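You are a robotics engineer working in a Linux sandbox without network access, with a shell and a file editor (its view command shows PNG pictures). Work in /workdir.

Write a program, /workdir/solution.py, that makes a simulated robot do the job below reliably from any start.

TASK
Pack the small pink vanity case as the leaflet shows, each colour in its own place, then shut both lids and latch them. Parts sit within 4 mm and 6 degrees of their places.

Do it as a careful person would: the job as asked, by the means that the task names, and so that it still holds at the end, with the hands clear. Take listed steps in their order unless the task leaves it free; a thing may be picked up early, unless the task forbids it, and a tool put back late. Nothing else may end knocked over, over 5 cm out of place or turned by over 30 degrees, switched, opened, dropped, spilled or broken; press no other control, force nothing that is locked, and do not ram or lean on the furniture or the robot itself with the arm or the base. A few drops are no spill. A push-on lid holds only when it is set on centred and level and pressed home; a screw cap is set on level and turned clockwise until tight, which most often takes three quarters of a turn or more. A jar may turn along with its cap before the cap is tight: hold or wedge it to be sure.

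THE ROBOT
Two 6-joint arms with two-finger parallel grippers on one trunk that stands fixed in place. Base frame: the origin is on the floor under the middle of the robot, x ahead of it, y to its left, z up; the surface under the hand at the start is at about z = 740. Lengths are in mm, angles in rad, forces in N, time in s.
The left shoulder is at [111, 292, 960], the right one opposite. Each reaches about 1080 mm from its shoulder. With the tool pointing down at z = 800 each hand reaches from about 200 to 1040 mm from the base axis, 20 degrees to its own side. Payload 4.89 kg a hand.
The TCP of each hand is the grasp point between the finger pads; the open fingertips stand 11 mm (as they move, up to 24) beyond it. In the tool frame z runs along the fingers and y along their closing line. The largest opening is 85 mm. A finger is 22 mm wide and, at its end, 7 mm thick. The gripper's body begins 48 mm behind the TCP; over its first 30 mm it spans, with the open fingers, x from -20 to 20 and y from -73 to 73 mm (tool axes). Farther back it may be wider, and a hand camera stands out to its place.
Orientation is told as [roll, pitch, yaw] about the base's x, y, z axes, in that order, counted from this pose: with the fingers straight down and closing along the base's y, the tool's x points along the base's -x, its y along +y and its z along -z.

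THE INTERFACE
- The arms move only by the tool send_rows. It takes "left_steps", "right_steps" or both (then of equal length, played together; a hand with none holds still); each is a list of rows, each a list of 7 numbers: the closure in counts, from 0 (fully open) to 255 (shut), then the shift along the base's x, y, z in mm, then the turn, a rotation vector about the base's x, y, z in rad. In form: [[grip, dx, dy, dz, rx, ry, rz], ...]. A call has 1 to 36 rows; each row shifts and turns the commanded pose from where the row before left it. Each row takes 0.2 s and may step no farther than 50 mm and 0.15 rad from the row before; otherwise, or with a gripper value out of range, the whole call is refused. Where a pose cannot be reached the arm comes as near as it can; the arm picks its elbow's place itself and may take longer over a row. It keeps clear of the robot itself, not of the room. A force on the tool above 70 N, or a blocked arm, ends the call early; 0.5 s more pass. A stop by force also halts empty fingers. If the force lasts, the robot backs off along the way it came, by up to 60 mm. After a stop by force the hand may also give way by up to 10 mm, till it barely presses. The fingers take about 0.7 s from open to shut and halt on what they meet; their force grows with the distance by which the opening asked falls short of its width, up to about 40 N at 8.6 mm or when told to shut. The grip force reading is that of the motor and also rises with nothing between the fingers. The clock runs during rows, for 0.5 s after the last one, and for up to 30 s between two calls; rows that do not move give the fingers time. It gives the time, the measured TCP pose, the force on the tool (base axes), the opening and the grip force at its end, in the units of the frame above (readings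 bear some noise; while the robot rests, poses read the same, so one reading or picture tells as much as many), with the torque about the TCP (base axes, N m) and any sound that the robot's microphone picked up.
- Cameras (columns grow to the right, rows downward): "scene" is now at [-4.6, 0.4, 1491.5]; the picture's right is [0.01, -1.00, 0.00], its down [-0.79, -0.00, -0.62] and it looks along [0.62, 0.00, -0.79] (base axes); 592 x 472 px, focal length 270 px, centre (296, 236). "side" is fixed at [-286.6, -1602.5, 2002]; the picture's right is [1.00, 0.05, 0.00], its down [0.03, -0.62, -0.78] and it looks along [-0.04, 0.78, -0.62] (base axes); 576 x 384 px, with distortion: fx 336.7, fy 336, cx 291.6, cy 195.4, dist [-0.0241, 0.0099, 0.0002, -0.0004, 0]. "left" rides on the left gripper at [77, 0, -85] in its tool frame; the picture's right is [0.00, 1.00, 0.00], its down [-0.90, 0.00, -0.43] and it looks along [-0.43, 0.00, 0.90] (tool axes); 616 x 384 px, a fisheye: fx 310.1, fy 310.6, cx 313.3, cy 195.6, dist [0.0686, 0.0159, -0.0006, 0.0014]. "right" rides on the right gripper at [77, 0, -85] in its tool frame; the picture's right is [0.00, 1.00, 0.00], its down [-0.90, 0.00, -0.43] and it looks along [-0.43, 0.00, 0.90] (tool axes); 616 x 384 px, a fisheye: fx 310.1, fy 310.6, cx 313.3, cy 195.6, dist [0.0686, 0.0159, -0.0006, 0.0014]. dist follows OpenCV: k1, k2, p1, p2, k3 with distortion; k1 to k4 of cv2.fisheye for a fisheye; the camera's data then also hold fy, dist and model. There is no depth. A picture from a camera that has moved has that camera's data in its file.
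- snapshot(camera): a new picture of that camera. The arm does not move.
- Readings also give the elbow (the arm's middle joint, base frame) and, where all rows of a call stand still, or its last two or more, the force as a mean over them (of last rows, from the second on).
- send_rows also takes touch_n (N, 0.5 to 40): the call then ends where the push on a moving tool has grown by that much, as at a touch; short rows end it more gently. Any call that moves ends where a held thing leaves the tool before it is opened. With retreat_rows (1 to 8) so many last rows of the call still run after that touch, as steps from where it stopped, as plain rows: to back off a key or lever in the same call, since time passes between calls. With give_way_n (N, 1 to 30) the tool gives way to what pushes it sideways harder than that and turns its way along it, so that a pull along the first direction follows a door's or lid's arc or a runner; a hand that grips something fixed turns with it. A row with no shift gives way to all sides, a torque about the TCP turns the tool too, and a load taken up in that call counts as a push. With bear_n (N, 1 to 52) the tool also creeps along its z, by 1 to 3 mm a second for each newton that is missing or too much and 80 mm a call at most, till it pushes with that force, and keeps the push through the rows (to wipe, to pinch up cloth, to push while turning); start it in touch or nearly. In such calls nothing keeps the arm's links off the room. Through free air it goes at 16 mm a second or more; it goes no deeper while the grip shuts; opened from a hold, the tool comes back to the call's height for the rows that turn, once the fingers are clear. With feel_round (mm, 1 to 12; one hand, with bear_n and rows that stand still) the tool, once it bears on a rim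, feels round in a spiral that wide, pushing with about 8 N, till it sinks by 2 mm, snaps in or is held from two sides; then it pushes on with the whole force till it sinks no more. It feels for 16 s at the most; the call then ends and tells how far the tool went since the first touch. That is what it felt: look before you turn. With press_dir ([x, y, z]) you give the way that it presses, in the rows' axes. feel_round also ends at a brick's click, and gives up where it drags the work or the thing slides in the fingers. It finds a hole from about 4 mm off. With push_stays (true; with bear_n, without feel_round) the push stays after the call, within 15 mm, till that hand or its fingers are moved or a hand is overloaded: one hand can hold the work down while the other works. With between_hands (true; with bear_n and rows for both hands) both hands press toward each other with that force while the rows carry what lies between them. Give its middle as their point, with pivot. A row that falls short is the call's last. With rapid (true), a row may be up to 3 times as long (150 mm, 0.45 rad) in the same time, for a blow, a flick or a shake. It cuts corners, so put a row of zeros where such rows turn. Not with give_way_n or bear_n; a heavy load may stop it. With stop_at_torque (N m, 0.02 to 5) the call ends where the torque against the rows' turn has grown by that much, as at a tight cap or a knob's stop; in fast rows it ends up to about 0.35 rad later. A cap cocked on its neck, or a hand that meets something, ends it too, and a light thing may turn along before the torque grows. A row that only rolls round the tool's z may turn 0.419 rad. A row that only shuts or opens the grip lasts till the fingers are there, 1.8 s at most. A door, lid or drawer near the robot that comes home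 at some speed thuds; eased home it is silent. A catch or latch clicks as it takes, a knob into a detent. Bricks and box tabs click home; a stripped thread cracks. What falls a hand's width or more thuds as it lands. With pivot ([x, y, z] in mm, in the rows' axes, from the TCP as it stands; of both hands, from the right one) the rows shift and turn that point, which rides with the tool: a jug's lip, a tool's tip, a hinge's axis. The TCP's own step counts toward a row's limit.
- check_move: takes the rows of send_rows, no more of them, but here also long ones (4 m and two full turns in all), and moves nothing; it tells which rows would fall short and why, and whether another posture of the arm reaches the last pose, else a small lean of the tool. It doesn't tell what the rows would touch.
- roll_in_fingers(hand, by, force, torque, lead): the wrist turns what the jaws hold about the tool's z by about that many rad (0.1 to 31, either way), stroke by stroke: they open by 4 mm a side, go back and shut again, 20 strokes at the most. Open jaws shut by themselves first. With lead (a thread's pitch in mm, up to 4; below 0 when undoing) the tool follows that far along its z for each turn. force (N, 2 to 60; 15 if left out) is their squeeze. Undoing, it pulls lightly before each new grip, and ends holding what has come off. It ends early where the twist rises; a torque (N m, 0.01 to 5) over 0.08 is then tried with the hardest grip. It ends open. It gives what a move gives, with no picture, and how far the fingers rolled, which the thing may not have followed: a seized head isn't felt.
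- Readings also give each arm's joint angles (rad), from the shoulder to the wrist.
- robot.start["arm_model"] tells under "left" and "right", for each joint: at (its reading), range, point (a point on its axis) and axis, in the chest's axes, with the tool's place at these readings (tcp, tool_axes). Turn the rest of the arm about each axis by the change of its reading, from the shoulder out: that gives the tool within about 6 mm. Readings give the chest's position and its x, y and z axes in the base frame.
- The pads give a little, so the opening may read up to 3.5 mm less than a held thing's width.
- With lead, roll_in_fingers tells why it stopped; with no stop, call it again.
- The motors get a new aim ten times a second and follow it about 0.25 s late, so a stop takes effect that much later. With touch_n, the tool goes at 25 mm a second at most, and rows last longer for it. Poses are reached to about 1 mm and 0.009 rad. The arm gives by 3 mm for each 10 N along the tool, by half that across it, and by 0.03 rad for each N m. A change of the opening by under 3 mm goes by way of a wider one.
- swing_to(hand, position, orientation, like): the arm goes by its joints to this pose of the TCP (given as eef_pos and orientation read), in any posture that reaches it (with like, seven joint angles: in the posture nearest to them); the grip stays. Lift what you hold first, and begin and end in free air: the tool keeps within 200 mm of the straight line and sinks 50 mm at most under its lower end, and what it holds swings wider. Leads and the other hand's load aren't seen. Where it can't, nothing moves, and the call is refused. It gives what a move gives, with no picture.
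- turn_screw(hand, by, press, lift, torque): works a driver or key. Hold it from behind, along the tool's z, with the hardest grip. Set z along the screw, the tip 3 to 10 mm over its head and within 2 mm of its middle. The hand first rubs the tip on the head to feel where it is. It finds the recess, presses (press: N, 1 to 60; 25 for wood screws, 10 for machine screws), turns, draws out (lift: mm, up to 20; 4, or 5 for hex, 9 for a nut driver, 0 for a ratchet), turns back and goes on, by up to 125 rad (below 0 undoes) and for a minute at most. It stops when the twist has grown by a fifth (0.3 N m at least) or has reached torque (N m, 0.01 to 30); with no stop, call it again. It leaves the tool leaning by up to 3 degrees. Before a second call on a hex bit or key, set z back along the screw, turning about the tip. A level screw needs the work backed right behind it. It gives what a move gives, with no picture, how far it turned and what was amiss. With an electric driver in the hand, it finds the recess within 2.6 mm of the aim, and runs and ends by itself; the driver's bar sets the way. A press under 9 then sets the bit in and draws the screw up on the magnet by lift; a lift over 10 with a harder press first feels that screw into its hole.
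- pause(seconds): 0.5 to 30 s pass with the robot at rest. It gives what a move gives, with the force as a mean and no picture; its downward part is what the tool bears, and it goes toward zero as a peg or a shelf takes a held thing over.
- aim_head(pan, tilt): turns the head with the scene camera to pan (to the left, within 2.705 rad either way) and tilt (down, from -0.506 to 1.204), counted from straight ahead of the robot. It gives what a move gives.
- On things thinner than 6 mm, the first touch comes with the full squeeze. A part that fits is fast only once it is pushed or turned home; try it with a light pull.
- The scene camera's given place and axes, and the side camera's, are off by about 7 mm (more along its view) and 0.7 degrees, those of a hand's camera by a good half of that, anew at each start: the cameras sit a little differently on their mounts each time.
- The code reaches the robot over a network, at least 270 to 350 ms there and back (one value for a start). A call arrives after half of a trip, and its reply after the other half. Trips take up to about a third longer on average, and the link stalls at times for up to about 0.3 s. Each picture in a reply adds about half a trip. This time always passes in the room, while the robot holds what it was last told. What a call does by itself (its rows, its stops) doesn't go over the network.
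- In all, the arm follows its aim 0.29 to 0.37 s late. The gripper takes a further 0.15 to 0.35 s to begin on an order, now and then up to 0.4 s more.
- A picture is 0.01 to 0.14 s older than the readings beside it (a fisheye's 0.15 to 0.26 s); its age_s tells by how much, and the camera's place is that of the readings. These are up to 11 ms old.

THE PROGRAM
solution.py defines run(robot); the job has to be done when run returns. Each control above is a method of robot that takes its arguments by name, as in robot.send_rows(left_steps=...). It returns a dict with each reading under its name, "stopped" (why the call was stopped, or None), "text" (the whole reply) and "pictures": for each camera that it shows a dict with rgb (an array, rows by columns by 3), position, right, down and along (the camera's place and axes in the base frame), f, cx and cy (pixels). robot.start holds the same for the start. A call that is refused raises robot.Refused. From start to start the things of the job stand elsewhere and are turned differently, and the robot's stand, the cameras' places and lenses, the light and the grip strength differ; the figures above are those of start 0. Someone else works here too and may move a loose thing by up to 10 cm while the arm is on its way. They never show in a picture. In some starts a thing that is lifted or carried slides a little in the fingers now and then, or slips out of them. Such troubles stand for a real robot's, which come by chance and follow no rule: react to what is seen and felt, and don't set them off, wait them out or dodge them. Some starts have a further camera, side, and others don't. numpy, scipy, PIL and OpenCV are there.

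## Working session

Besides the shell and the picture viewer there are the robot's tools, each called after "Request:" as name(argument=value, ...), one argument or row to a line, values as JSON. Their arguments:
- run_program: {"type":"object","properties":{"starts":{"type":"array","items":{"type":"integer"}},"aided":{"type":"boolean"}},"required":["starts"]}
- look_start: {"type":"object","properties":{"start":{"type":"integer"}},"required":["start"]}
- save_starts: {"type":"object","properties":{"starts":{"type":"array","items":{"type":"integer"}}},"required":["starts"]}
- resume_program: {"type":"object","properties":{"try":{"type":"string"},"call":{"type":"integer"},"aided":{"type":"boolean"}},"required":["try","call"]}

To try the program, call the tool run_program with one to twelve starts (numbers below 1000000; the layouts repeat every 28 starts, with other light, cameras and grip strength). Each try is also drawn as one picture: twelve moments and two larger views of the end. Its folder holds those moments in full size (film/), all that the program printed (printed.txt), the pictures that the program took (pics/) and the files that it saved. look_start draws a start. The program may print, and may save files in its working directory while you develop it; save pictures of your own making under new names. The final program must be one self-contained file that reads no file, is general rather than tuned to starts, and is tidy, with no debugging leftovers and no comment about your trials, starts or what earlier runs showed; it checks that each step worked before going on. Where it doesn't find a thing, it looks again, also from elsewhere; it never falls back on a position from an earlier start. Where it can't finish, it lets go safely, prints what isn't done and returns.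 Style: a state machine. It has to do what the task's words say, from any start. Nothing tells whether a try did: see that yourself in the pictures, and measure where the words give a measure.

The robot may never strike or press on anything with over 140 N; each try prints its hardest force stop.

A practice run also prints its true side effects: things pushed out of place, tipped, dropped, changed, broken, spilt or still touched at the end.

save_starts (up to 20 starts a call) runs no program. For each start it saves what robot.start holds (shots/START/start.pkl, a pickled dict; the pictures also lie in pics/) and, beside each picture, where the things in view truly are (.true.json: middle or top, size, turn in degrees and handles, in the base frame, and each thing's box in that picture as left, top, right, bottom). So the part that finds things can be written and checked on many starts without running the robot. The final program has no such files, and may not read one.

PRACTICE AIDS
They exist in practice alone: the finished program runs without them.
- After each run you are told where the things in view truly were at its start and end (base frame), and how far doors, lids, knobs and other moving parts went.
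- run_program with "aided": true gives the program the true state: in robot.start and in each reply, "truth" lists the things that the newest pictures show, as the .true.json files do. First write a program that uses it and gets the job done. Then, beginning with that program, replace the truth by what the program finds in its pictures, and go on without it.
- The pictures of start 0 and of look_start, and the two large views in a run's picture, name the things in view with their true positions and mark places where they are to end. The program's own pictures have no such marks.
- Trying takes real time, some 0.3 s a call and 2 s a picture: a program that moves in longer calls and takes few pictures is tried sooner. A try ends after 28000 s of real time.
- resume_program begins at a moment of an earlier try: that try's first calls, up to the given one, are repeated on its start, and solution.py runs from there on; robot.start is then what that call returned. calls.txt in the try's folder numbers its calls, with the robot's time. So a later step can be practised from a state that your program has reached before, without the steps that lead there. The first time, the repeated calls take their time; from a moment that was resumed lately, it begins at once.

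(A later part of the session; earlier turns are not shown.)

Request:
run_program(
  starts=[1,2,3,4],
  aided=true,
)

```text
start 1: the program ran to its end; ended at 341 s after 140 calls; force stops 0; side effects: none; picture: runs/028_start1/film.png
truly, at the start (base frame, mm): case divider middle [596.0, -367.0, 776.0], turned -90.0 degrees; case divider middle [634.0, -367.0, 776.0], turned -90.0 degrees; matte lip colour middle [632.0, 425.0, 776.0], turned -81.0 degrees; matte lip colour middle [475.0, 315.0, 782.0], turned 157.0 degrees; matte lip colour middle [620.0, 273.0, 782.0], turned 59.0 degrees; matte lip colour middle [699.0, 346.0, 751.0], turned 91.0 degrees; nail lacquer middle [536.0, 288.0, 782.0], turned 166.0 degrees; nail lacquer middle [587.0, 326.0, 782.0], turned -65.0 degrees; nail lacquer middle [531.0, 449.0, 776.0], turned 134.0 degrees; skin tint middle [463.0, 458.0, 776.0], turned -150.0 degrees; skin tint middle [320.0, 264.0, 782.0], turned -137.0 degrees; small lift-out tray middle [413.0, -456.0, 766.0], turned -13.0 degrees; wispy lash box middle [348.0, 486.0, 750.0], turned 20.0 degrees; cotton pad box middle [774.0, 222.0, 750.0], turned 83.0 degrees; brow palette middle [593.0, 219.0, 756.0], turned -90.0 degrees; hoop earring box middle [483.0, 221.0, 756.0], turned -90.0 degrees
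truly, at the end (base frame, mm): case divider middle [444.0, -46.0, 781.0], turned -90.0 degrees; case divider middle [524.0, -46.0, 781.0], turned 90.0 degrees; matte lip colour middle [632.0, 425.0, 776.0], turned -81.0 degrees; matte lip colour middle [475.0, 315.0, 782.0], turned 157.0 degrees; matte lip colour middle [620.0, 273.0, 782.0], turned 59.0 degrees; matte lip colour middle [699.0, 346.0, 751.0], turned 91.0 degrees; nail lacquer middle [536.0, 288.0, 782.0], turned 166.0 degrees; nail lacquer middle [587.0, 326.0, 782.0], turned -65.0 degrees; nail lacquer middle [531.0, 449.0, 776.0], turned 134.0 degrees; skin tint middle [463.0, 458.0, 776.0], turned -150.0 degrees; skin tint middle [320.0, 264.0, 782.0], turned -137.0 degrees; small lift-out tray middle [414.0, -456.0, 766.0], turned -13.0 degrees; wispy lash box middle [348.0, 486.0, 750.0], turned 20.0 degrees; cotton pad box middle [774.0, 222.0, 750.0], turned 83.0 degrees; brow palette middle [593.0, 219.0, 756.0], turned -90.0 degrees; hoop earring box middle [483.0, 221.0, 756.0], turned -90.0 degrees
Not done: tray, green box, lemon box, lilac box, white box, left lid, right lid, back latch, front latch

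start 2: the program ran to its end; ended at 470 s after 183 calls; force stops 0; side effects: none; picture: runs/028_start2/film.png
truly, at the start (base frame, mm): case divider middle [696.0, -417.0, 776.0], turned -90.0 degrees; case divider middle [734.0, -417.0, 776.0], turned -90.0 degrees; matte lip colour middle [392.0, 208.0, 776.0], turned 172.0 degrees; matte lip colour middle [518.0, 207.0, 782.0], turned -159.0 degrees; matte lip colour middle [431.0, 310.0, 782.0], turned -7.0 degrees; matte lip colour middle [575.0, 402.0, 776.0], turned 176.0 degrees; nail lacquer middle [417.0, 408.0, 776.0], turned 67.0 degrees; nail lacquer middle [747.0, 242.0, 782.0], turned 177.0 degrees; nail lacquer middle [396.0, -20.0, 776.0], turned -10.0 degrees; skin tint middle [819.0, 233.0, 776.0], turned 84.0 degrees; skin tint middle [433.0, 151.0, 782.0], turned -137.0 degrees; small lift-out tray middle [521.0, -458.0, 766.0], turned -180.0 degrees; wispy lash box middle [726.0, 394.0, 753.0], turned -41.0 degrees; cotton pad box middle [668.0, 157.0, 756.0], turned -142.0 degrees; brow palette middle [512.0, 423.0, 750.0], turned 8.0 degrees; hoop earring box middle [562.0, 137.0, 756.0], turned 57.0 degrees
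truly, at the end (base frame, mm): case divider middle [697.0, -417.0, 776.0], turned -90.0 degrees; case divider middle [585.0, -306.0, 747.0], turned -179.0 degrees; matte lip colour middle [392.0, 208.0, 776.0], turned 172.0 degrees; matte lip colour middle [518.0, 207.0, 782.0], turned -159.0 degrees; matte lip colour middle [431.0, 310.0, 782.0], turned -7.0 degrees; matte lip colour middle [575.0, 402.0, 776.0], turned 176.0 degrees; nail lacquer middle [417.0, 408.0, 776.0], turned 67.0 degrees; nail lacquer middle [747.0, 242.0, 782.0], turned 177.0 degrees; nail lacquer middle [396.0, -20.0, 776.0], turned -10.0 degrees; skin tint middle [819.0, 233.0, 776.0], turned 84.0 degrees; skin tint middle [433.0, 151.0, 782.0], turned -137.0 degrees; small lift-out tray middle [521.0, -458.0, 766.0], turned -180.0 degrees; wispy lash box middle [726.0, 394.0, 753.0], turned -41.0 degrees; cotton pad box middle [668.0, 157.0, 756.0], turned -142.0 degrees; brow palette middle [512.0, 423.0, 750.0], turned 8.0 degrees; hoop earring box middle [562.0, 137.0, 756.0], turned 57.0 degrees
Not done: back divider, front divider, red lip colour, pink lip colour, purple lip colour, orange lip colour, teal nail lacquer, yellow nail lacquer, blue nail lacquer, cream skin tint, brown skin tint, tray, green box, lemon box, lilac box, white box, left lid, right lid, back latch, front latch

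start 3: the program ran to its end; ended at 449 s after 183 calls; force stops 0; side effects: none; picture: runs/028_start3/film.png
truly, at the start (base frame, mm): case divider middle [696.0, -367.0, 776.0], turned -90.0 degrees; case divider middle [734.0, -367.0, 776.0], turned -90.0 degrees; matte lip colour middle [561.0, 162.0, 782.0], turned 4.0 degrees; matte lip colour middle [394.0, 57.0, 776.0], turned 69.0 degrees; matte lip colour middle [430.0, 16.0, 782.0], turned -67.0 degrees; matte lip colour middle [425.0, 337.0, 782.0], turned 127.0 degrees; nail lacquer middle [424.0, 129.0, 782.0], turned 59.0 degrees; nail lacquer middle [553.0, 461.0, 776.0], turned -16.0 degrees; nail lacquer middle [509.0, 248.0, 782.0], turned -14.0 degrees; skin tint middle [509.0, 375.0, 782.0], turned -16.0 degrees; skin tint middle [586.0, 319.0, 782.0], turned 25.0 degrees; small lift-out tray middle [542.0, -448.0, 766.0], turned 1.0 degrees; wispy lash box middle [745.0, 379.0, 756.0], turned -106.0 degrees; cotton pad box middle [693.0, 296.0, 756.0], turned -90.0 degrees; brow palette middle [726.0, 200.0, 756.0], turned 163.0 degrees; hoop earring box middle [701.0, 467.0, 750.0], turned -71.0 degrees
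truly, at the end (base frame, mm): case divider middle [655.0, -345.0, 758.0], turned -87.0 degrees; case divider middle [543.0, -46.0, 781.0], turned -90.0 degrees; matte lip colour middle [561.0, 162.0, 782.0], turned 4.0 degrees; matte lip colour middle [394.0, 57.0, 776.0], turned 69.0 degrees; matte lip colour middle [430.0, 16.0, 782.0], turned -67.0 degrees; matte lip colour middle [425.0, 337.0, 782.0], turned 127.0 degrees; nail lacquer middle [424.0, 129.0, 782.0], turned 59.0 degrees; nail lacquer middle [553.0, 461.0, 776.0], turned -16.0 degrees; nail lacquer middle [509.0, 248.0, 782.0], turned -14.0 degrees; skin tint middle [509.0, 375.0, 782.0], turned -16.0 degrees; skin tint middle [586.0, 319.0, 782.0], turned 25.0 degrees; small lift-out tray middle [542.0, -448.0, 766.0], turned 1.0 degrees; wispy lash box middle [745.0, 379.0, 756.0], turned -106.0 degrees; cotton pad box middle [693.0, 296.0, 756.0], turned -90.0 degrees; brow palette middle [726.0, 200.0, 756.0], turned 163.0 degrees; hoop earring box middle [701.0, 467.0, 750.0], turned -71.0 degrees
truly, parts that move: vanity case plain lid turns from 0 (shut) to 135 (open) degrees: 135 at the start, 135 to 135 on the way, 135 at the end; vanity case handle lid turns from 0 (shut) to 135 (open) degrees: 135 at the start, 135 to 135 on the way, 135 at the end; vanity case rear latch turns from 0 (shut) to 120 (open) degrees: 120 at the start, 120 to 120 on the way, 120 at the end; vanity case front latch turns from 0 (shut) to 120 (open) degrees: 120 at the start, 120 to 120 on the way, 120 at the end
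Not done: back divider, red lip colour, pink lip colour, purple lip colour, orange lip colour, teal nail lacquer, yellow nail lacquer, blue nail lacquer, cream skin tint, brown skin tint, tray, green box, lemon box, lilac box, white box, left lid, right lid, back latch, front latch

start 4: the program ran to its end; ended at 306 s after 133 calls; force stops 0; side effects: none; picture: runs/028_start4/film.png
truly, at the start (base frame, mm): case divider middle [546.0, -367.0, 776.0], turned -90.0 degrees; case divider middle [584.0, -367.0, 776.0], turned -90.0 degrees; matte lip colour middle [245.0, 177.0, 776.0], turned 171.0 degrees; matte lip colour middle [272.0, 111.0, 782.0], turned 116.0 degrees; matte lip colour middle [333.0, 205.0, 782.0], turned -69.0 degrees; matte lip colour middle [241.0, 400.0, 776.0], turned -115.0 degrees; nail lacquer middle [603.0, 470.0, 776.0], turned 123.0 degrees; nail lacquer middle [597.0, 118.0, 782.0], turned 7.0 degrees; nail lacquer middle [358.0, 262.0, 782.0], turned -54.0 degrees; skin tint middle [659.0, 198.0, 776.0], turned 26.0 degrees; skin tint middle [451.0, 184.0, 782.0], turned 175.0 degrees; small lift-out tray middle [381.0, -334.0, 766.0], turned -177.0 degrees; wispy lash box middle [449.0, 451.0, 753.0], turned -169.0 degrees; cotton pad box middle [567.0, 293.0, 756.0], turned -36.0 degrees; brow palette middle [323.0, 413.0, 755.0], turned -104.0 degrees; hoop earring box middle [435.0, 254.0, 756.0], turned -5.0 degrees
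truly, at the end (base frame, mm): case divider middle [473.0, -46.0, 781.0], turned -90.0 degrees; case divider middle [393.0, -44.0, 781.0], turned 90.0 degrees; matte lip colour middle [245.0, 177.0, 776.0], turned 171.0 degrees; matte lip colour middle [272.0, 111.0, 782.0], turned 116.0 degrees; matte lip colour middle [333.0, 205.0, 782.0], turned -69.0 degrees; matte lip colour middle [241.0, 400.0, 776.0], turned -115.0 degrees; nail lacquer middle [603.0, 470.0, 776.0], turned 123.0 degrees; nail lacquer middle [358.0, 262.0, 782.0], turned -54.0 degrees; skin tint middle [659.0, 198.0, 776.0], turned 26.0 degrees; skin tint middle [451.0, 184.0, 782.0], turned 175.0 degrees; small lift-out tray middle [381.0, -334.0, 766.0], turned -177.0 degrees; wispy lash box middle [449.0, 451.0, 753.0], turned -169.0 degrees; cotton pad box middle [567.0, 293.0, 756.0], turned -36.0 degrees; brow palette middle [323.0, 413.0, 755.0], turned -104.0 degrees; hoop earring box middle [435.0, 254.0, 756.0], turned -5.0 degrees; vanity case plain lid middle [433.0, 99.0, 853.0], turned to 135.0 degrees (shut 0.0, open 135.0)
truly, parts that move: vanity case handle lid turns from 0 (shut) to 135 (open) degrees: 135 at the start, 134.9 to 135 on the way, 135 at the end; vanity case plain lid turns from 0 (shut) to 135 (open) degrees: 135 at the start, 135 to 135 on the way, 135 at the end; vanity case rear latch turns from 0 (shut) to 120 (open) degrees: 120 at the start, 120 to 120 on the way, 120 at the end; vanity case front latch turns from 0 (shut) to 120 (open) degrees: 120 at the start, 120 to 120 on the way, 120 at the end
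Not done: tray, green box, lemon box, lilac box, white box, left lid, right lid, back latch, front latch
```

```bash
cd /workdir && for s in 1 2 3 4; do echo "# $s"; sed -n '/DEVDROP/,$p' runs/028_start$s/dev.txt | grep -E "DEVDROP|LANDED|found|plan|grip|taken|held|seat \[|sits|STOP|REACH|MISS|BARR|hover|shove|make_room|give_up|Error" | grep -v "tilt [0-3] yaw -90" | sed 's/ divider//;s/the force on the tool.*//' | cut -c1-150 | awk '!s[substr($0,index($0,"]"))]++' | head -36; done
```

```text
# 1
[40 95] DEVDROP front 4
[41 98] MISS [ 127.4 -190.9   71.7]
[49 114] found back at [ 115.3 -361.8  772.4] ERR [  5.3 -39.8  -3.6] tilt 15.3/6 dyaw 0.4 0.56
[49 114] found front at [ 121.2 -256.8  765.3] ERR [-30.8 -10.8 -17.7] tilt 27.6/90 dyaw -15.8 0.40
[55 131] found inside front at [ 44.5 101.4 794.5] ERR [-107.5  347.4   11.5] tilt 0.0/90 dyaw -2.0 0.09
[55 131] LANDED case [ 110.1 -322.1  776. ] tilt 6 yaw -90.00
[55 131] LANDED case [ 152.1 -246.1  783. ] tilt 90 yaw -178.00
[55 131] plan back 0 0 0.66 3.28 23 [-35.   0.  14.]
[55 131] plan front NONE
[58 140] hover back at [ 116.  -360.5  770.9] ERR [  6.  -38.5  -5.1] tilt 15.4/6 dyaw -0.1 0.55 [ 0.75  1.32 -1.49]
[60 147] grip 3.60 [-3.84 -0.48  0.73]
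[61 150] DEVDROP back 3
[62 153] MISS [  26.7 -237.7   72.7]
[70 169] found back at [ 161.2 -296.8  757.1] ERR [0.2 0.2 0.1] tilt 91.4/90 dyaw 0.3 0.63
[70 169] found front at [  61.8 -283.9  756.3] ERR [-0.2  0.1  2.3] tilt 60.4/77 dyaw -0.6 0.59
[70 169] LANDED case [  62.1 -284.1  754. ] tilt 77 yaw -65.00
[70 169] LANDED case [ 161.1 -297.1  757. ] tilt 90 yaw 137.00
[70 169] plan back 0 33.00 0.29 3.28 80.00 [80.  0. 14.]
[73 175] hover back at [ 161.  -297.6  754.3] ERR [ 0.  -0.6 -2.7] tilt 90.4/90 dyaw -0.0 0.73 [-0.19 -0.84 -2.76]
[78 189] grip 60.00 [-0.2  0.5 -8.1]
[83 207] taken 3.20 [0.3 0.2 2.7] [-0.64  0.62 -0.16]
[90 219] held back at [ 39.    0.4 889.7] ERR [ 0.  -0.6 -0.3] tilt 0.3/2 dyaw -0.3 [0.37 0.   4.88] 0.19 2.90
[95 236] STOP stopped in row 31 (left hand): 
[95 236] seat [0. 0. 0.] [ 0.57 -0.85 -1.34]
[100 244] sits back at [ 40.7  -0.9 781. ] ERR [-0.3  0.1  0. ] tilt 0.0/0 dyaw 0.1 0.70 [-0.93 -0.65  0.  ] 1
[101 248] == make_room front
[101 248] plan tray NONE
[107 261] found front at [  61.3 -283.6  752.2] ERR [ 0.3  0.4 -0.8] tilt 85.3/85 dyaw -0.5 0.69
[107 261] LANDED case [  61.1 -284.1  753. ] tilt 85 yaw -66.00
[107 261] LANDED case [ 41.1  -1.1 781. ] tilt 0 yaw 90.00
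[107 261] plan front 0 33.00 11.82 3.25 70.00 [ 56.6 -56.6  14. ]
[110 266] hover front at [  61.6 -284.6  749.3] ERR [ 0.6 -0.6 -3.7] tilt 84.3/85 dyaw -0.6 0.64 [ 0.28 -1.01 -2.93]
[113 276] STOP stopped in row 8 (right hand): 
[115 280] grip 59.80 [-0.    0.42 -0.95]
[120 298] taken 2.80 [-0.5 -0.2  0.7] [-0.64 -0.06 -0.72]
[127 310] held front at [-40.9   0.2 894.6] ERR [-0.9  0.2  0.6] tilt 0.4/1 dyaw 0.2 [-0.21  0.   -0.16] -0.17 2.80
# 2
[40 95] DEVDROP front 3
[41 98] MISS [ 136.6 -207.    72.7]
[49 113] found front at [ 123.1 -322.1  770.8] ERR [ 9.1 -0.1 -5.2] tilt 12.6/3 dyaw -0.1 0.63
[49 113] LANDED case [   2.  -210.9  747. ] tilt 90 yaw -179.00
[49 113] plan back NONE
[49 113] plan front NONE
[49 113] == make_room back
[49 113] plan back 0 0 0.70 3.35 23 [ 0.  0. 15.]
[49 113] plan tray NONE
[49 113] shove back 50 [-0.39 -0.92  0.  ] [-0.24  0.6  -0.76]
[60 146] found back at [ 114.8 -321.9  772.5] ERR [ 0.8  0.1 -3.5] tilt 1.3/3 dyaw 0.5 0.66
[60 146] plan back 0 0 0.90 3.35 23 [ 0.  0. 15.]
[60 146] shove back 50 [-0.7  -0.71  0.  ] [-0.01  0.64 -0.76]
[71 174] found back at [ 114.6 -321.8  772.2] ERR [ 0.6  0.2 -3.8] tilt 1.9/3 dyaw 0.3 0.64
[71 174] shove back 50 [-0.7  -0.71  0.  ] [-0.    0.64 -0.76]
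[82 203] found back at [ 114.8 -321.7  772.3] ERR [ 0.8  0.3 -3.7] tilt 1.5/3 dyaw 0.4 0.64
[93 232] found back at [ 114.8 -322.   771.8] ERR [ 0.8  0.  -4.2] tilt 1.9/3 dyaw 0.3 0.64
[104 261] found back at [ 115.  -321.7  771.4] ERR [ 1.   0.3 -4.6] tilt 1.7/3 dyaw 0.4 0.65
[115 290] found back at [ 114.9 -324.   772.1] ERR [ 0.9 -2.  -3.9] tilt 2.0/3 dyaw 0.8 0.61
[115 290] plan back 0 0 0.68 3.35 23 [ 0.  0. 15.]
[115 290] shove back 50 [-0.7  -0.72  0.  ] [-0.01  0.64 -0.76]
[126 318] found back at [ 114.9 -321.8  772. ] ERR [ 0.9  0.2 -4. ] tilt 1.8/3 dyaw 0.3 0.63
[137 347] found back at [ 114.8 -321.7  772.3] ERR [ 0.8  0.3 -3.7] tilt 1.9/3 dyaw 0.3 0.65
[148 376] found back at [ 114.7 -321.8  772. ] ERR [ 0.7  0.2 -4. ] tilt 2.0/3 dyaw 0.3 0.64
[159 405] found back at [ 114.7 -321.7  771.7] ERR [ 0.7  0.3 -4.3] tilt 2.0/3 dyaw 0.4 0.65
[170 434] found back at [ 114.8 -321.8  772.3] ERR [ 0.8  0.2 -3.7] tilt 1.6/3 dyaw 0.4 0.65
[181 463] found back at [ 114.9 -321.7  771.4] ERR [ 0.9  0.3 -4.6] tilt 2.0/3 dyaw 0.4 0.64
[181 463] == give_up back
# 3
[40 94] DEVDROP front 2
[41 97] MISS [ 144.4 -221.9   73.1]
[49 113] found front at [ 152.7 -315.3  774.1] ERR [ 0.7  0.7 -1.9] tilt 1.0/5 dyaw -0.0 0.76
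[49 113] LANDED case [ 151.9 -316.3  776. ] tilt 5 yaw -90.00
[49 113] plan back 0 0 1.22 3.32 23 [ 0.  0. 15.]
[49 113] plan front 0 0 1.45 3.29 23 [ 0.  0. 15.]
[52 119] hover back at [ 113.7 -322.6  774.6] ERR [ 0.7 -0.6 -1.4] tilt 1.2/2 dyaw 0.0 0.73 [-0.16 -0.75 -1.6 ]
[54 125] grip 2.40 [0.13 3.14 0.47]
[55 128] DEVDROP back 6
[56 131] MISS [  48.8 -164.7   72.5]
[64 146] found back at [  71.9 -300.1  760.5] ERR [-0.1 -0.1  2.5] tilt 66.3/112 dyaw -0.6 0.76
[64 146] LANDED case [  71.9 -300.3  758. ] tilt 112 yaw -87.00
[64 146] plan back NONE
[64 146] plan front 0 0 0.85 3.29 23 [ 0.  0. 15.]
[67 152] hover front at [ 153.1 -315.9  774.1] ERR [ 1.1  0.1 -1.9] tilt 3.0/5 dyaw -1.3 0.53 [ 0.39 -0.6  -0.02]
[69 158] grip 3.20 [-1.39  0.79 -0.77]
[74 165] held front at [-40.7   0.1 898.4] ERR [ 0.3  0.1 -0.6] tilt 0.2/0 dyaw -0.3 [-0.19  0.   -1.07] -0.16 2.70
[79 182] STOP stopped in row 31 (right hand): 
[79 182] seat [0. 0. 0.] [-0.04 -0.18 -0.87]
[84 190] sits front at [-40.3  -0.6 781. ] ERR [-0.3  0.4  0. ] tilt 0.0/0 dyaw 0.0 0.62 [-0.59  0.3   0.  ] 1
[84 190] plan back 0 33.00 0.68 3.32 80.00 [-24.7 -24.7  14. ]
[87 198] hover back at [  71.5 -299.8  758.4] ERR [-0.5  0.2  0.4] tilt 66.2/112 dyaw 0.5 0.61 [-0.44  0.24 -2.19]
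[88 205] STOP stopped in row 22 (right hand): 
[95 221] found back at [  72.1 -300.   760.2] ERR [0.1 0.  2.2] tilt 66.5/112 dyaw -0.6 0.75
[95 221] plan back 0 33.00 0.68 3.32 80.00 [ -0. -35.  14.]
[98 227] hover back at [  71.6 -299.2  757.7] ERR [-0.4  0.8 -0.3] tilt 66.2/112 dyaw 0.9 0.62 [-0.5   0.81 -2.51]
[106 250] found back at [  71.9 -299.9  760.4] ERR [-0.1  0.1  2.4] tilt 66.6/112 dyaw -0.6 0.72
[109 255] hover back at [  71.9 -294.1  760.8] ERR [-0.1  5.9  2.8] tilt 64.2/112 dyaw 1.2 0.52 [-0.   5.9  0.4]
[115 270] found back at [  71.9 -300.2  760.7] ERR [-0.1 -0.2  2.7] tilt 66.4/112 dyaw -0.7 0.76
[118 275] hover back at [  71.9 -293.7  760.7] ERR [-0.1  6.3  2.7] tilt 63.7/112 dyaw 1.3 0.54 [ 0.1  6.5 -0. ]
[126 298] found back at [  71.9 -299.9  760.7] ERR [-0.1  0.1  2.7] tilt 66.2/112 dyaw -0.7 0.74
[129 304] hover back at [  71.6 -299.8  758.2] ERR [-0.4  0.2  0.2] tilt 66.3/112 dyaw 0.4 0.64 [-0.25  0.11 -2.45]
[137 327] found back at [  72.  -300.1  760.5] ERR [ 0.  -0.1  2.5] tilt 66.5/112 dyaw -0.5 0.74
[140 332] hover back at [  72.1 -299.2  759.7] ERR [0.1 0.8 1.7] tilt 66.3/112 dyaw 0.6 0.60 [ 0.01  0.94 -0.79]
[148 355] found back at [  72.1 -299.8  759.5] ERR [0.1 0.2 1.5] tilt 67.5/112 dyaw -0.5 0.73
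[151 361] hover back at [  71.6 -299.5  756.8] ERR [-0.4  0.5 -1.2] tilt 65.8/112 dyaw 0.6 0.58 [-0.56  0.38 -2.68]
# 4
[40 94] DEVDROP front 1
[41 96] MISS [ 155.4 -235.5   72.9]
[49 112] found front at [ 149.4 -323.7  775. ] ERR [ 0.4  0.3 -1. ] tilt 9.7/3 dyaw -0.1 0.66
[49 112] plan back 0 0 9.44 3.26 13 [ 0.  0. 15.]
[49 112] plan front 0 0 10.74 3.23 13 [ 0.  0. 15.]
[52 118] hover back at [ 113.6 -321.3  776.4] ERR [0.6 0.7 0.4] tilt 1.6/2 dyaw -0.1 0.45 [0.05 0.69 0.01]
[54 124] grip 2.60 [-0.02  1.48 -1.15]
[55 127] DEVDROP back 3
[56 130] MISS [  59.5 -210.4   74.2]
[64 146] found back at [ 158.7 -242.   775.5] ERR [-1.3 -0.  -0.5] tilt 15.4/169 dyaw -0.5 0.67
[64 146] LANDED case [ 160.3 -241.7  776. ] tilt 169 yaw -52.00
[64 146] LANDED case [ 148.3 -323.7  776. ] tilt 5 yaw -90.00
[64 146] plan back NONE
[64 146] plan front 0 0 0.71 3.23 23 [ 0.  0. 15.]
[67 151] hover front at [ 148.7 -324.1  775.8] ERR [ 0.7 -0.1 -0.2] tilt 11.6/5 dyaw -0.1 0.45 [-0.69 -0.35  0.82]
[69 158] grip 2.40 [-2.04 -0.62 -0.37]
[74 167] held front at [-41.7   0.4 896.2] ERR [ 0.3  0.4 -0.8] tilt 0.5/1 dyaw 0.4 [ 0.24  0.   -1.13] -0.06 2.40
[79 184] STOP stopped in row 31 (right hand): 
[79 184] seat [0. 0. 0.] [ 0.32  0.41 -0.39]
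[84 192] sits front at [-39.6   0.6 781. ] ERR [ 0.4 -0.4  0. ] tilt 0.0/0 dyaw -0.1 0.32 [ 0.55 -0.36  0.  ] 1
[84 192] plan back 0 0 1.17 3.26 23 [ 24.7 -24.7  14. ]
[87 196] hover back at [ 158.1 -239.2  775.5] ERR [18.1 16.8 19.5] tilt 15.6/94 dyaw 1.2 0.08 [-0.63  2.84  0.03]
[93 206] found back at [ 141.8 -254.   751.8] ERR [ 1.8  2.  -4.2] tilt 90.8/94 dyaw 2.2 0.29
[99 223] found inside back at [-30.  -46.5 792.3] ERR [ 10.  -47.5  11.3] tilt 19.6/0 dyaw 0.1 0.39
[99 223] LANDED case [ 140.3 -255.7  756. ] tilt 94 yaw -49.00
[99 223] LANDED case [-39.7   1.3 781. ] tilt 0 yaw 90.00
[99 223] plan back 0 33.00 8.41 3.26 70.00 [ -0. -80.  14.]
[102 231] hover back at [ 140.4 -256.4  753.2] ERR [ 0.4 -0.4 -2.8] tilt 93.4/94 dyaw -0.0 0.33 [-1.47 -2.45  1.46]
[105 241] STOP stopped in row 5 (right hand): 
[107 244] grip 60.30 [-0.16 -1.26  1.93]
[114 264] taken 4.00 [-0.9 -0.2  3.4] [ 0.05 -1.65  0.96]
[121 276] held back at [ 39.6   0.2 894.5] ERR [-0.4  0.2 -0.5] tilt 0.1/1 dyaw -0.3 [ 0.48  0.   -0.21] 0.24 3.10
[124 292] STOP stopped in row 31 (left hand): 
[124 292] seat [0. 0. 0.] [ 0.09 -1.69 -0.75]
[129 299] sits back at [ 40.7  -0.8 781. ] ERR [0.7 0.2 0. ] tilt 0.0/0 dyaw 0.2 0.54 [-0.84 -0.68  0.  ] 1
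```

```bash
cd /workdir; sh mk.sh; wc -l src/*.py solution.py; cat mk.sh; ls
```

```text
1741 solution.py
   148 src/a_base.py
   118 src/b_calib.py
   396 src/c_things.py
   282 src/d_plan.py
   170 src/e_hand.py
   561 src/f_job.py
    62 src/survey_head.py
    66 src/tap.py
  1741 solution.py
  3544 total
cd /workdir; cat src/[a-r]_*.py src/tap.py > solution.py; python -c "import ast;ast.parse(open('solution.py').read())"; wc -l solution.py
__pycache__
bx.py
bx2.py
cal.pkl
cal0.pkl
cal3.pkl
cam.py
drop1.py
drop2.py
drop_tail.py
dv.py
ed.py
fit1.py
ft.py
hsv.pkl
lay.py
ld.py
lg.py
lib1.py
m006.pkl
mk.sh
mont.py
ms.py
ms2.py
o1.txt
o2.txt
old
oor.py
pics
probe_tail.py
pv.py
rd.py
replay.py
rs.py
runs
scenes.pkl
shots
sm.py
solution.py
src
st.py
start0
summ.py
sv.py
t1.py
t10.py
t11.py
t12.py
t13.py
t14.py
t15.py
t16.py
t17.py
t18.py
t19.py
t2.py
t2b.py
t3.py
t4.py
t5.py
t6.py
t7.py
t8.py
t9.py
tc.py
tc2.py
tc3.py
tc4.py
th.py
tk.py
tl.py
tl1.py
tmp.py
tv.py
v
```

```bash
cd /workdir; cat src/a_base.py src/b_calib.py
```

```text
import collections
import functools
import math

import cv2
import numpy as np
from scipy.spatial.transform import Rotation

X, Y, Z = np.eye(3)
QUARTER = math.pi / 2

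TABLE, MAT, FLOOR, FOAM, LEDGE, RIM, TRAY_RIM = 740.0, 746.0, 751.0, 764.5, 830.0, 843.0, 851.0
LEAFLET_LEAN = math.radians(30)
SLOTS = (40.0, -40.0)
HOLES = ([(81.0, y, 12.0) for y in (63, 21, -21, -63)] + [(0.0, y, 15.5) for y in (56, 0, -56)]
         + [(-81.0, y, 19.0) for y in (40, -40)])


def turn(vector):
    return Rotation.from_rotvec(vector).as_matrix()


def unit(v):
    return v / (np.linalg.norm(v, axis=-1, keepdims=True) + 1e-12)


def wrap(angle, period=2 * math.pi):
    return (angle + period / 2) % period - period / 2


def grid(*ranges):
    return np.stack(np.meshgrid(*ranges, indexing="ij"), -1).reshape(-1, len(ranges)).astype(float)


def span(low, high, step):
    return np.linspace(low, high, max(1, round(abs(high - low) / step)) + 1)


def circle(count):
    angles = np.arange(count) * 2 * math.pi / count
    return np.c_[np.cos(angles), np.sin(angles), np.zeros(count)]


def spread(points, spots):
    """The points, turned and shifted to each row (x, y, yaw) of spots."""
    c, s = np.cos(spots[:, 2:]), np.sin(spots[:, 2:])
    x, y, z = np.asarray(points, float).T
    return np.stack([spots[:, :1] + c * x - s * y, spots[:, 1:2] + s * x + c * y, z + 0 * c], -1)


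def solve(misses, x, expected, doubt, noise, rounds=4):
    """Robust least squares: small misses(x), with x near what is expected. Also gives x's uncertainty."""
    x = np.array(x, float)
    for _ in range(rounds):
        r = misses(x)
        slope = np.stack([(misses(x + step) - r) / 1e-4 for step in 1e-4 * np.eye(len(x))], 1)
        change = np.zeros(len(x))
        for _ in range(6):
            weighted = slope.T / (noise ** 2 + (r + slope @ change) ** 2 / 4)
            normal = weighted @ slope + np.diag(1 / doubt ** 2)
            change = -np.linalg.solve(normal, weighted @ r + (x - expected) / doubt ** 2)
        x += change
    return x, np.sqrt(np.diag(np.linalg.inv(normal)))


class Frame:
    """A place and a turn."""

    def __init__(self, origin=(0, 0, 0), axes=np.eye(3)):
        self.origin, self.axes = np.array(origin, float), np.array(axes, float)

    @staticmethod
    def level(x, y, z=0.0, yaw=0.0):
        return Frame((x, y, z), turn(yaw * Z))

    @property
    def yaw(self):
        return math.atan2(self.axes[1, 0], self.axes[0, 0])

    def out(self, points):
        return np.asarray(points, float) @ self.axes.T + self.origin

    def into(self, points):
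        return (np.asarray(points, float) - self.origin) @ self.axes

    def inverse(self):
        return Frame(-self.origin @ self.axes, self.axes.T)

    def shifted(self, shift):
        return Frame(self.origin + shift, self.axes)

    def spun(self, point, angle):
        """Turned about the upright line through that point."""
        return Frame(point, turn(angle * Z)) @ self.shifted(-point)

    def nudged(self, change):
        return Frame(self.origin + change[:3], turn(change[3:]) @ self.axes)

    def is_near(self, other, distance, angle):
        return (np.linalg.norm(self.origin - other.origin) < distance
                and np.trace(self.axes.T @ other.axes) > 1 + 2 * math.cos(angle))

    def __matmul__(self, other):
        return Frame(self.out(other.origin), self.axes @ other.axes)


def rotation_between(a, b):
    return Rotation.from_matrix(b.axes @ a.axes.T).as_rotvec()


def pixels(image, uv):
    """The image's values at uv, NaN outside it."""
    count = uv.size // 2
    padded = np.zeros((count // 64 + 1, 64, 2), np.float32)
    padded.reshape(-1, 2)[:count] = uv.reshape(-1, 2)
    values = cv2.remap(image, padded, None, cv2.INTER_LINEAR, borderValue=(math.nan,) * 4)
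    return values.reshape(-1, *image.shape[2:])[:count].reshape(uv.shape[:-1] + image.shape[2:])


class View:
    """A picture with its camera."""

    def __init__(self, picture):
        u, _, vt = np.linalg.svd(np.array([picture["right"], picture["down"], picture["along"]], float).T)
        self.given = self.camera = Frame(picture["position"], u @ vt)
        self.focal = np.array([picture["f"], picture.get("fy", picture["f"])])
        self.centre = np.array([picture["cx"], picture["cy"]])
        self.fisheye = picture["dist"] if picture.get("model") == "fisheye" else None
        self.rgb = np.asarray(picture["rgb"], np.float32)
        self.grey = self.rgb.mean(2)

    def correct(self, mount, world=Frame()):
        self.camera = world.inverse() @ self.given @ Frame().nudged(mount)
        return self

    def project(self, points):
        q = self.camera.into(points)
        if self.fisheye is None:
            return q[..., :2] / q[..., 2:] * self.focal + self.centre
        r = np.hypot(q[..., 0], q[..., 1]) + 1e-9
        t = np.arctan2(r, q[..., 2])
        t2, k = t * t, self.fisheye
        bent = t * (1 + t2 * (k[0] + t2 * (k[1] + t2 * (k[2] + t2 * k[3]))))
        return q[..., :2] * (bent / r)[..., None] * self.focal + self.centre

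    def sample(self, image, points):
        return pixels(image, self.project(points))


def find_case(view):
    """The case's rough frame from the head camera: a bright rim round a dark inside, between dark lids."""
    xs, ys = span(-100, 100, 20), span(-70, 70, 20)
    dark = np.r_[grid(xs[3:], ys, [RIM]), grid(xs, (-130, 130), [RIM + 33])]
    bright = np.r_[grid((-122, 122), ys, [RIM]), grid(xs, (-95, 95), [RIM])]
    front = grid([-125], ys[1:-1], (785, 800, 815))
    shade = np.clip(cv2.GaussianBlur(view.grey, (0, 0), 0.7) / np.percentile(view.grey, 85), 0, 0.8)
    pink = np.clip((view.rgb[..., 0] - view.rgb[..., 1]) / (view.grey + 20), 0, 0.25)

    def score(spots):
        lit, unlit, face = (view.sample(image, spread(points, spots)).mean(1)
                            for image, points in ((shade, bright), (shade, dark), (pink, front)))
        return np.nan_to_num(lit - 1.5 * unlit + 2 * face, nan=-9)

    spots = grid(span(300, 800, 8), span(-350, 300, 8), [0])
    spots = spots[score(spots).argmax()] + grid(span(-15, 15, 3), span(-15, 15, 3), span(-0.3, 0.3, 0.03))
    scores = score(spots)
    x, y, yaw = spots[scores.argmax()]
    dev("case", x, y, yaw, scores.max())
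    return Frame.level(x, y, 0, yaw) if scores.max() > 0.3 else None


def find_leaflet(views, case):
    """The middle of the foot of the leaflet behind the case, from its four pink drawings of the shut case."""
    drawings = np.array([(0, 150, 58), (0, 25, 57), (0, -126, 53), (0, -151, 143)])
    inner = np.r_[grid([0], (-15, 15), (-12, 0, 12)), grid([0], [0], (-26, 26))]
    outer = np.r_[grid([0], (-36, 36), (-12, 0, 12)), grid([0], [0], (-39, 39))]
    points = (drawings[:, None] + np.r_[inner, outer]).reshape(-1, 3) @ turn(LEAFLET_LEAN * Y).T + TABLE * Z
    pinks = [cv2.GaussianBlur(view.rgb @ np.float32([0.5, -1, 0.5]) / (view.grey + 40), (0, 0), 2) for view in views]

    def score(spots):
        places = case.out(spread(points, spots))
        seen = np.array([view.sample(pink, places) for view, pink in zip(views, pinks)])
        pink = (np.nansum(seen, 0) / (np.isfinite(seen).sum(0) + 0.3)).reshape(len(spots), len(drawings), 2, -1)
        return np.sqrt(np.maximum(pink.mean(3) @ (1, -1), 0)).mean(1) ** 2

    spots = grid(span(140, 340, 10), span(-250, 250, 12), span(-0.36, 0.36, 0.09))
    spots = spots[score(spots).argmax()] + grid(span(-12, 12, 2), span(-12, 12, 2), span(-0.1, 0.1, 0.02))
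    scores = score(spots)
    x, y, yaw = spots[scores.argmax()]
    dev("leaflet", x, y, yaw, scores.max())
    return Frame.level(x, y, TABLE, yaw) if scores.max() > 0.02 else None


def foam_marks():
    """Points on the rims of the foam's holes and along its slots, their normals, and which are slots."""
    ring = circle(24)
    slots = grid(SLOTS, span(-70, 70, 5), [FOAM])
    points = np.concatenate([(x, y, FOAM) + r * ring for x, y, r in HOLES] + [slots])
    normals = np.concatenate([ring] * len(HOLES) + [np.tile(X, (len(slots), 1))])
    return points, normals, np.arange(len(points)) >= len(points) - len(slots)


def peaks(response, offsets):
    """For each row, the offset of its highest inner value, and that value (0 at the row's ends)."""
    response = np.nan_to_num(response, nan=-1e3)
    rows, best = np.arange(len(response)), response.argmax(1)
    inner = np.clip(best, 1, len(offsets) - 2)
    a, b, c = (response[rows, inner + k] for k in (-1, 0, 1))
    part = np.clip(0.5 * (a - c) / (a - 2 * b + c - 1e-9), -1, 1)
    return offsets[inner] + part * (offsets[1] - offsets[0]), np.where((best == inner) & (a + c > -500), b, 0)


def foam_offset(view, case):
    """The shift and turn that lay the foam's marks onto this one picture."""
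    points, normals, slot = foam_marks()
    grey = cv2.GaussianBlur(np.log(view.grey + 8), (0, 0), 0.8)

    def best(spots):
        outer, inner = (view.sample(grey, case.out(spread(points + normals * d, spots)))
                        for d in (2.2, -1.5 * ~slot[:, None]))
        return spots[np.nan_to_num(np.clip(outer - inner, -0.15, 0.2)).sum(1).argmax()]

    spot = best(grid(span(-45, 45, 2.5), span(-45, 45, 2.5), [0]))
    for reach in (0.1, 0.025):
        spot = best(spot + grid(span(-3, 3, 1), span(-3, 3, 1), np.linspace(-reach, reach, 9)))
    return case @ Frame.level(spot[0], spot[1], 0, spot[2])


def foam_edges(view, case, reach):
    """Where the picture shows the foam's marks: their numbers, pixels and normals in the picture."""
    points, normals, slot = foam_marks()
    offsets = span(-reach, reach, 0.25)
    grey = cv2.GaussianBlur(np.log(view.grey + 8), (0, 0), 0.6)

    def profile(shift):
        return view.sample(grey, case.out(points[:, None] + normals[:, None] * (offsets + shift)[:, None]))

    step, groove = profile(0.7) - profile(-0.7), (profile(2.4) + profile(-2.4)) / 2 - profile(0)
    found, strength = peaks(np.where(slot[:, None], groove, step), offsets)
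    points = points + normals * found[:, None]
    uv = view.project(case.out(points))
    along = unit(view.project(case.out(points + np.cross(normals, Z))) - uv)
    seen = np.flatnonzero(strength > 0.04)
    return seen, uv[seen], along[seen, ::-1] * (1, -1)


def calibrate(views, case):
    """Fits the case's frame and the camera's mount to one hand's pictures of the foam."""
    points = foam_marks()[0]
    x = expected = np.r_[case.origin, case.yaw, np.zeros(6)]
    doubt = np.array([50, 50, 0.05, 1, 1.5, 1.5, 1.5, 2e-3, 2e-3, 2e-3])

    def misses(x):
        marks = Frame.level(*x[:4]).out(points)
        return [((view.correct(x[4:]).project(marks[seen]) - uv) * normal).sum(1)
                for view, (seen, uv, normal) in zip(views, edges)]

    for reach in (3.5, 2.5, 1.75):
        case = Frame.level(*x[:4])
        edges = [foam_edges(view.correct(x[4:]), case if reach < 3 else foam_offset(view, case), reach)
                 for view in views]
        x, sd = solve(lambda x: np.concatenate(misses(x)), x, expected, doubt, 0.3, 2)
    agreeing = [int((abs(miss) < 0.8).sum()) for miss in misses(x)]
    dev("calib", x[:3], x[3] * 1000, x[4:] * [1, 1, 1, 1e3, 1e3, 1e3], agreeing, sd[3] * 1e3)
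    return (Frame.level(x[0], x[1], 0, x[3]), x[4:]) if min(agreeing) > 120 else None
```

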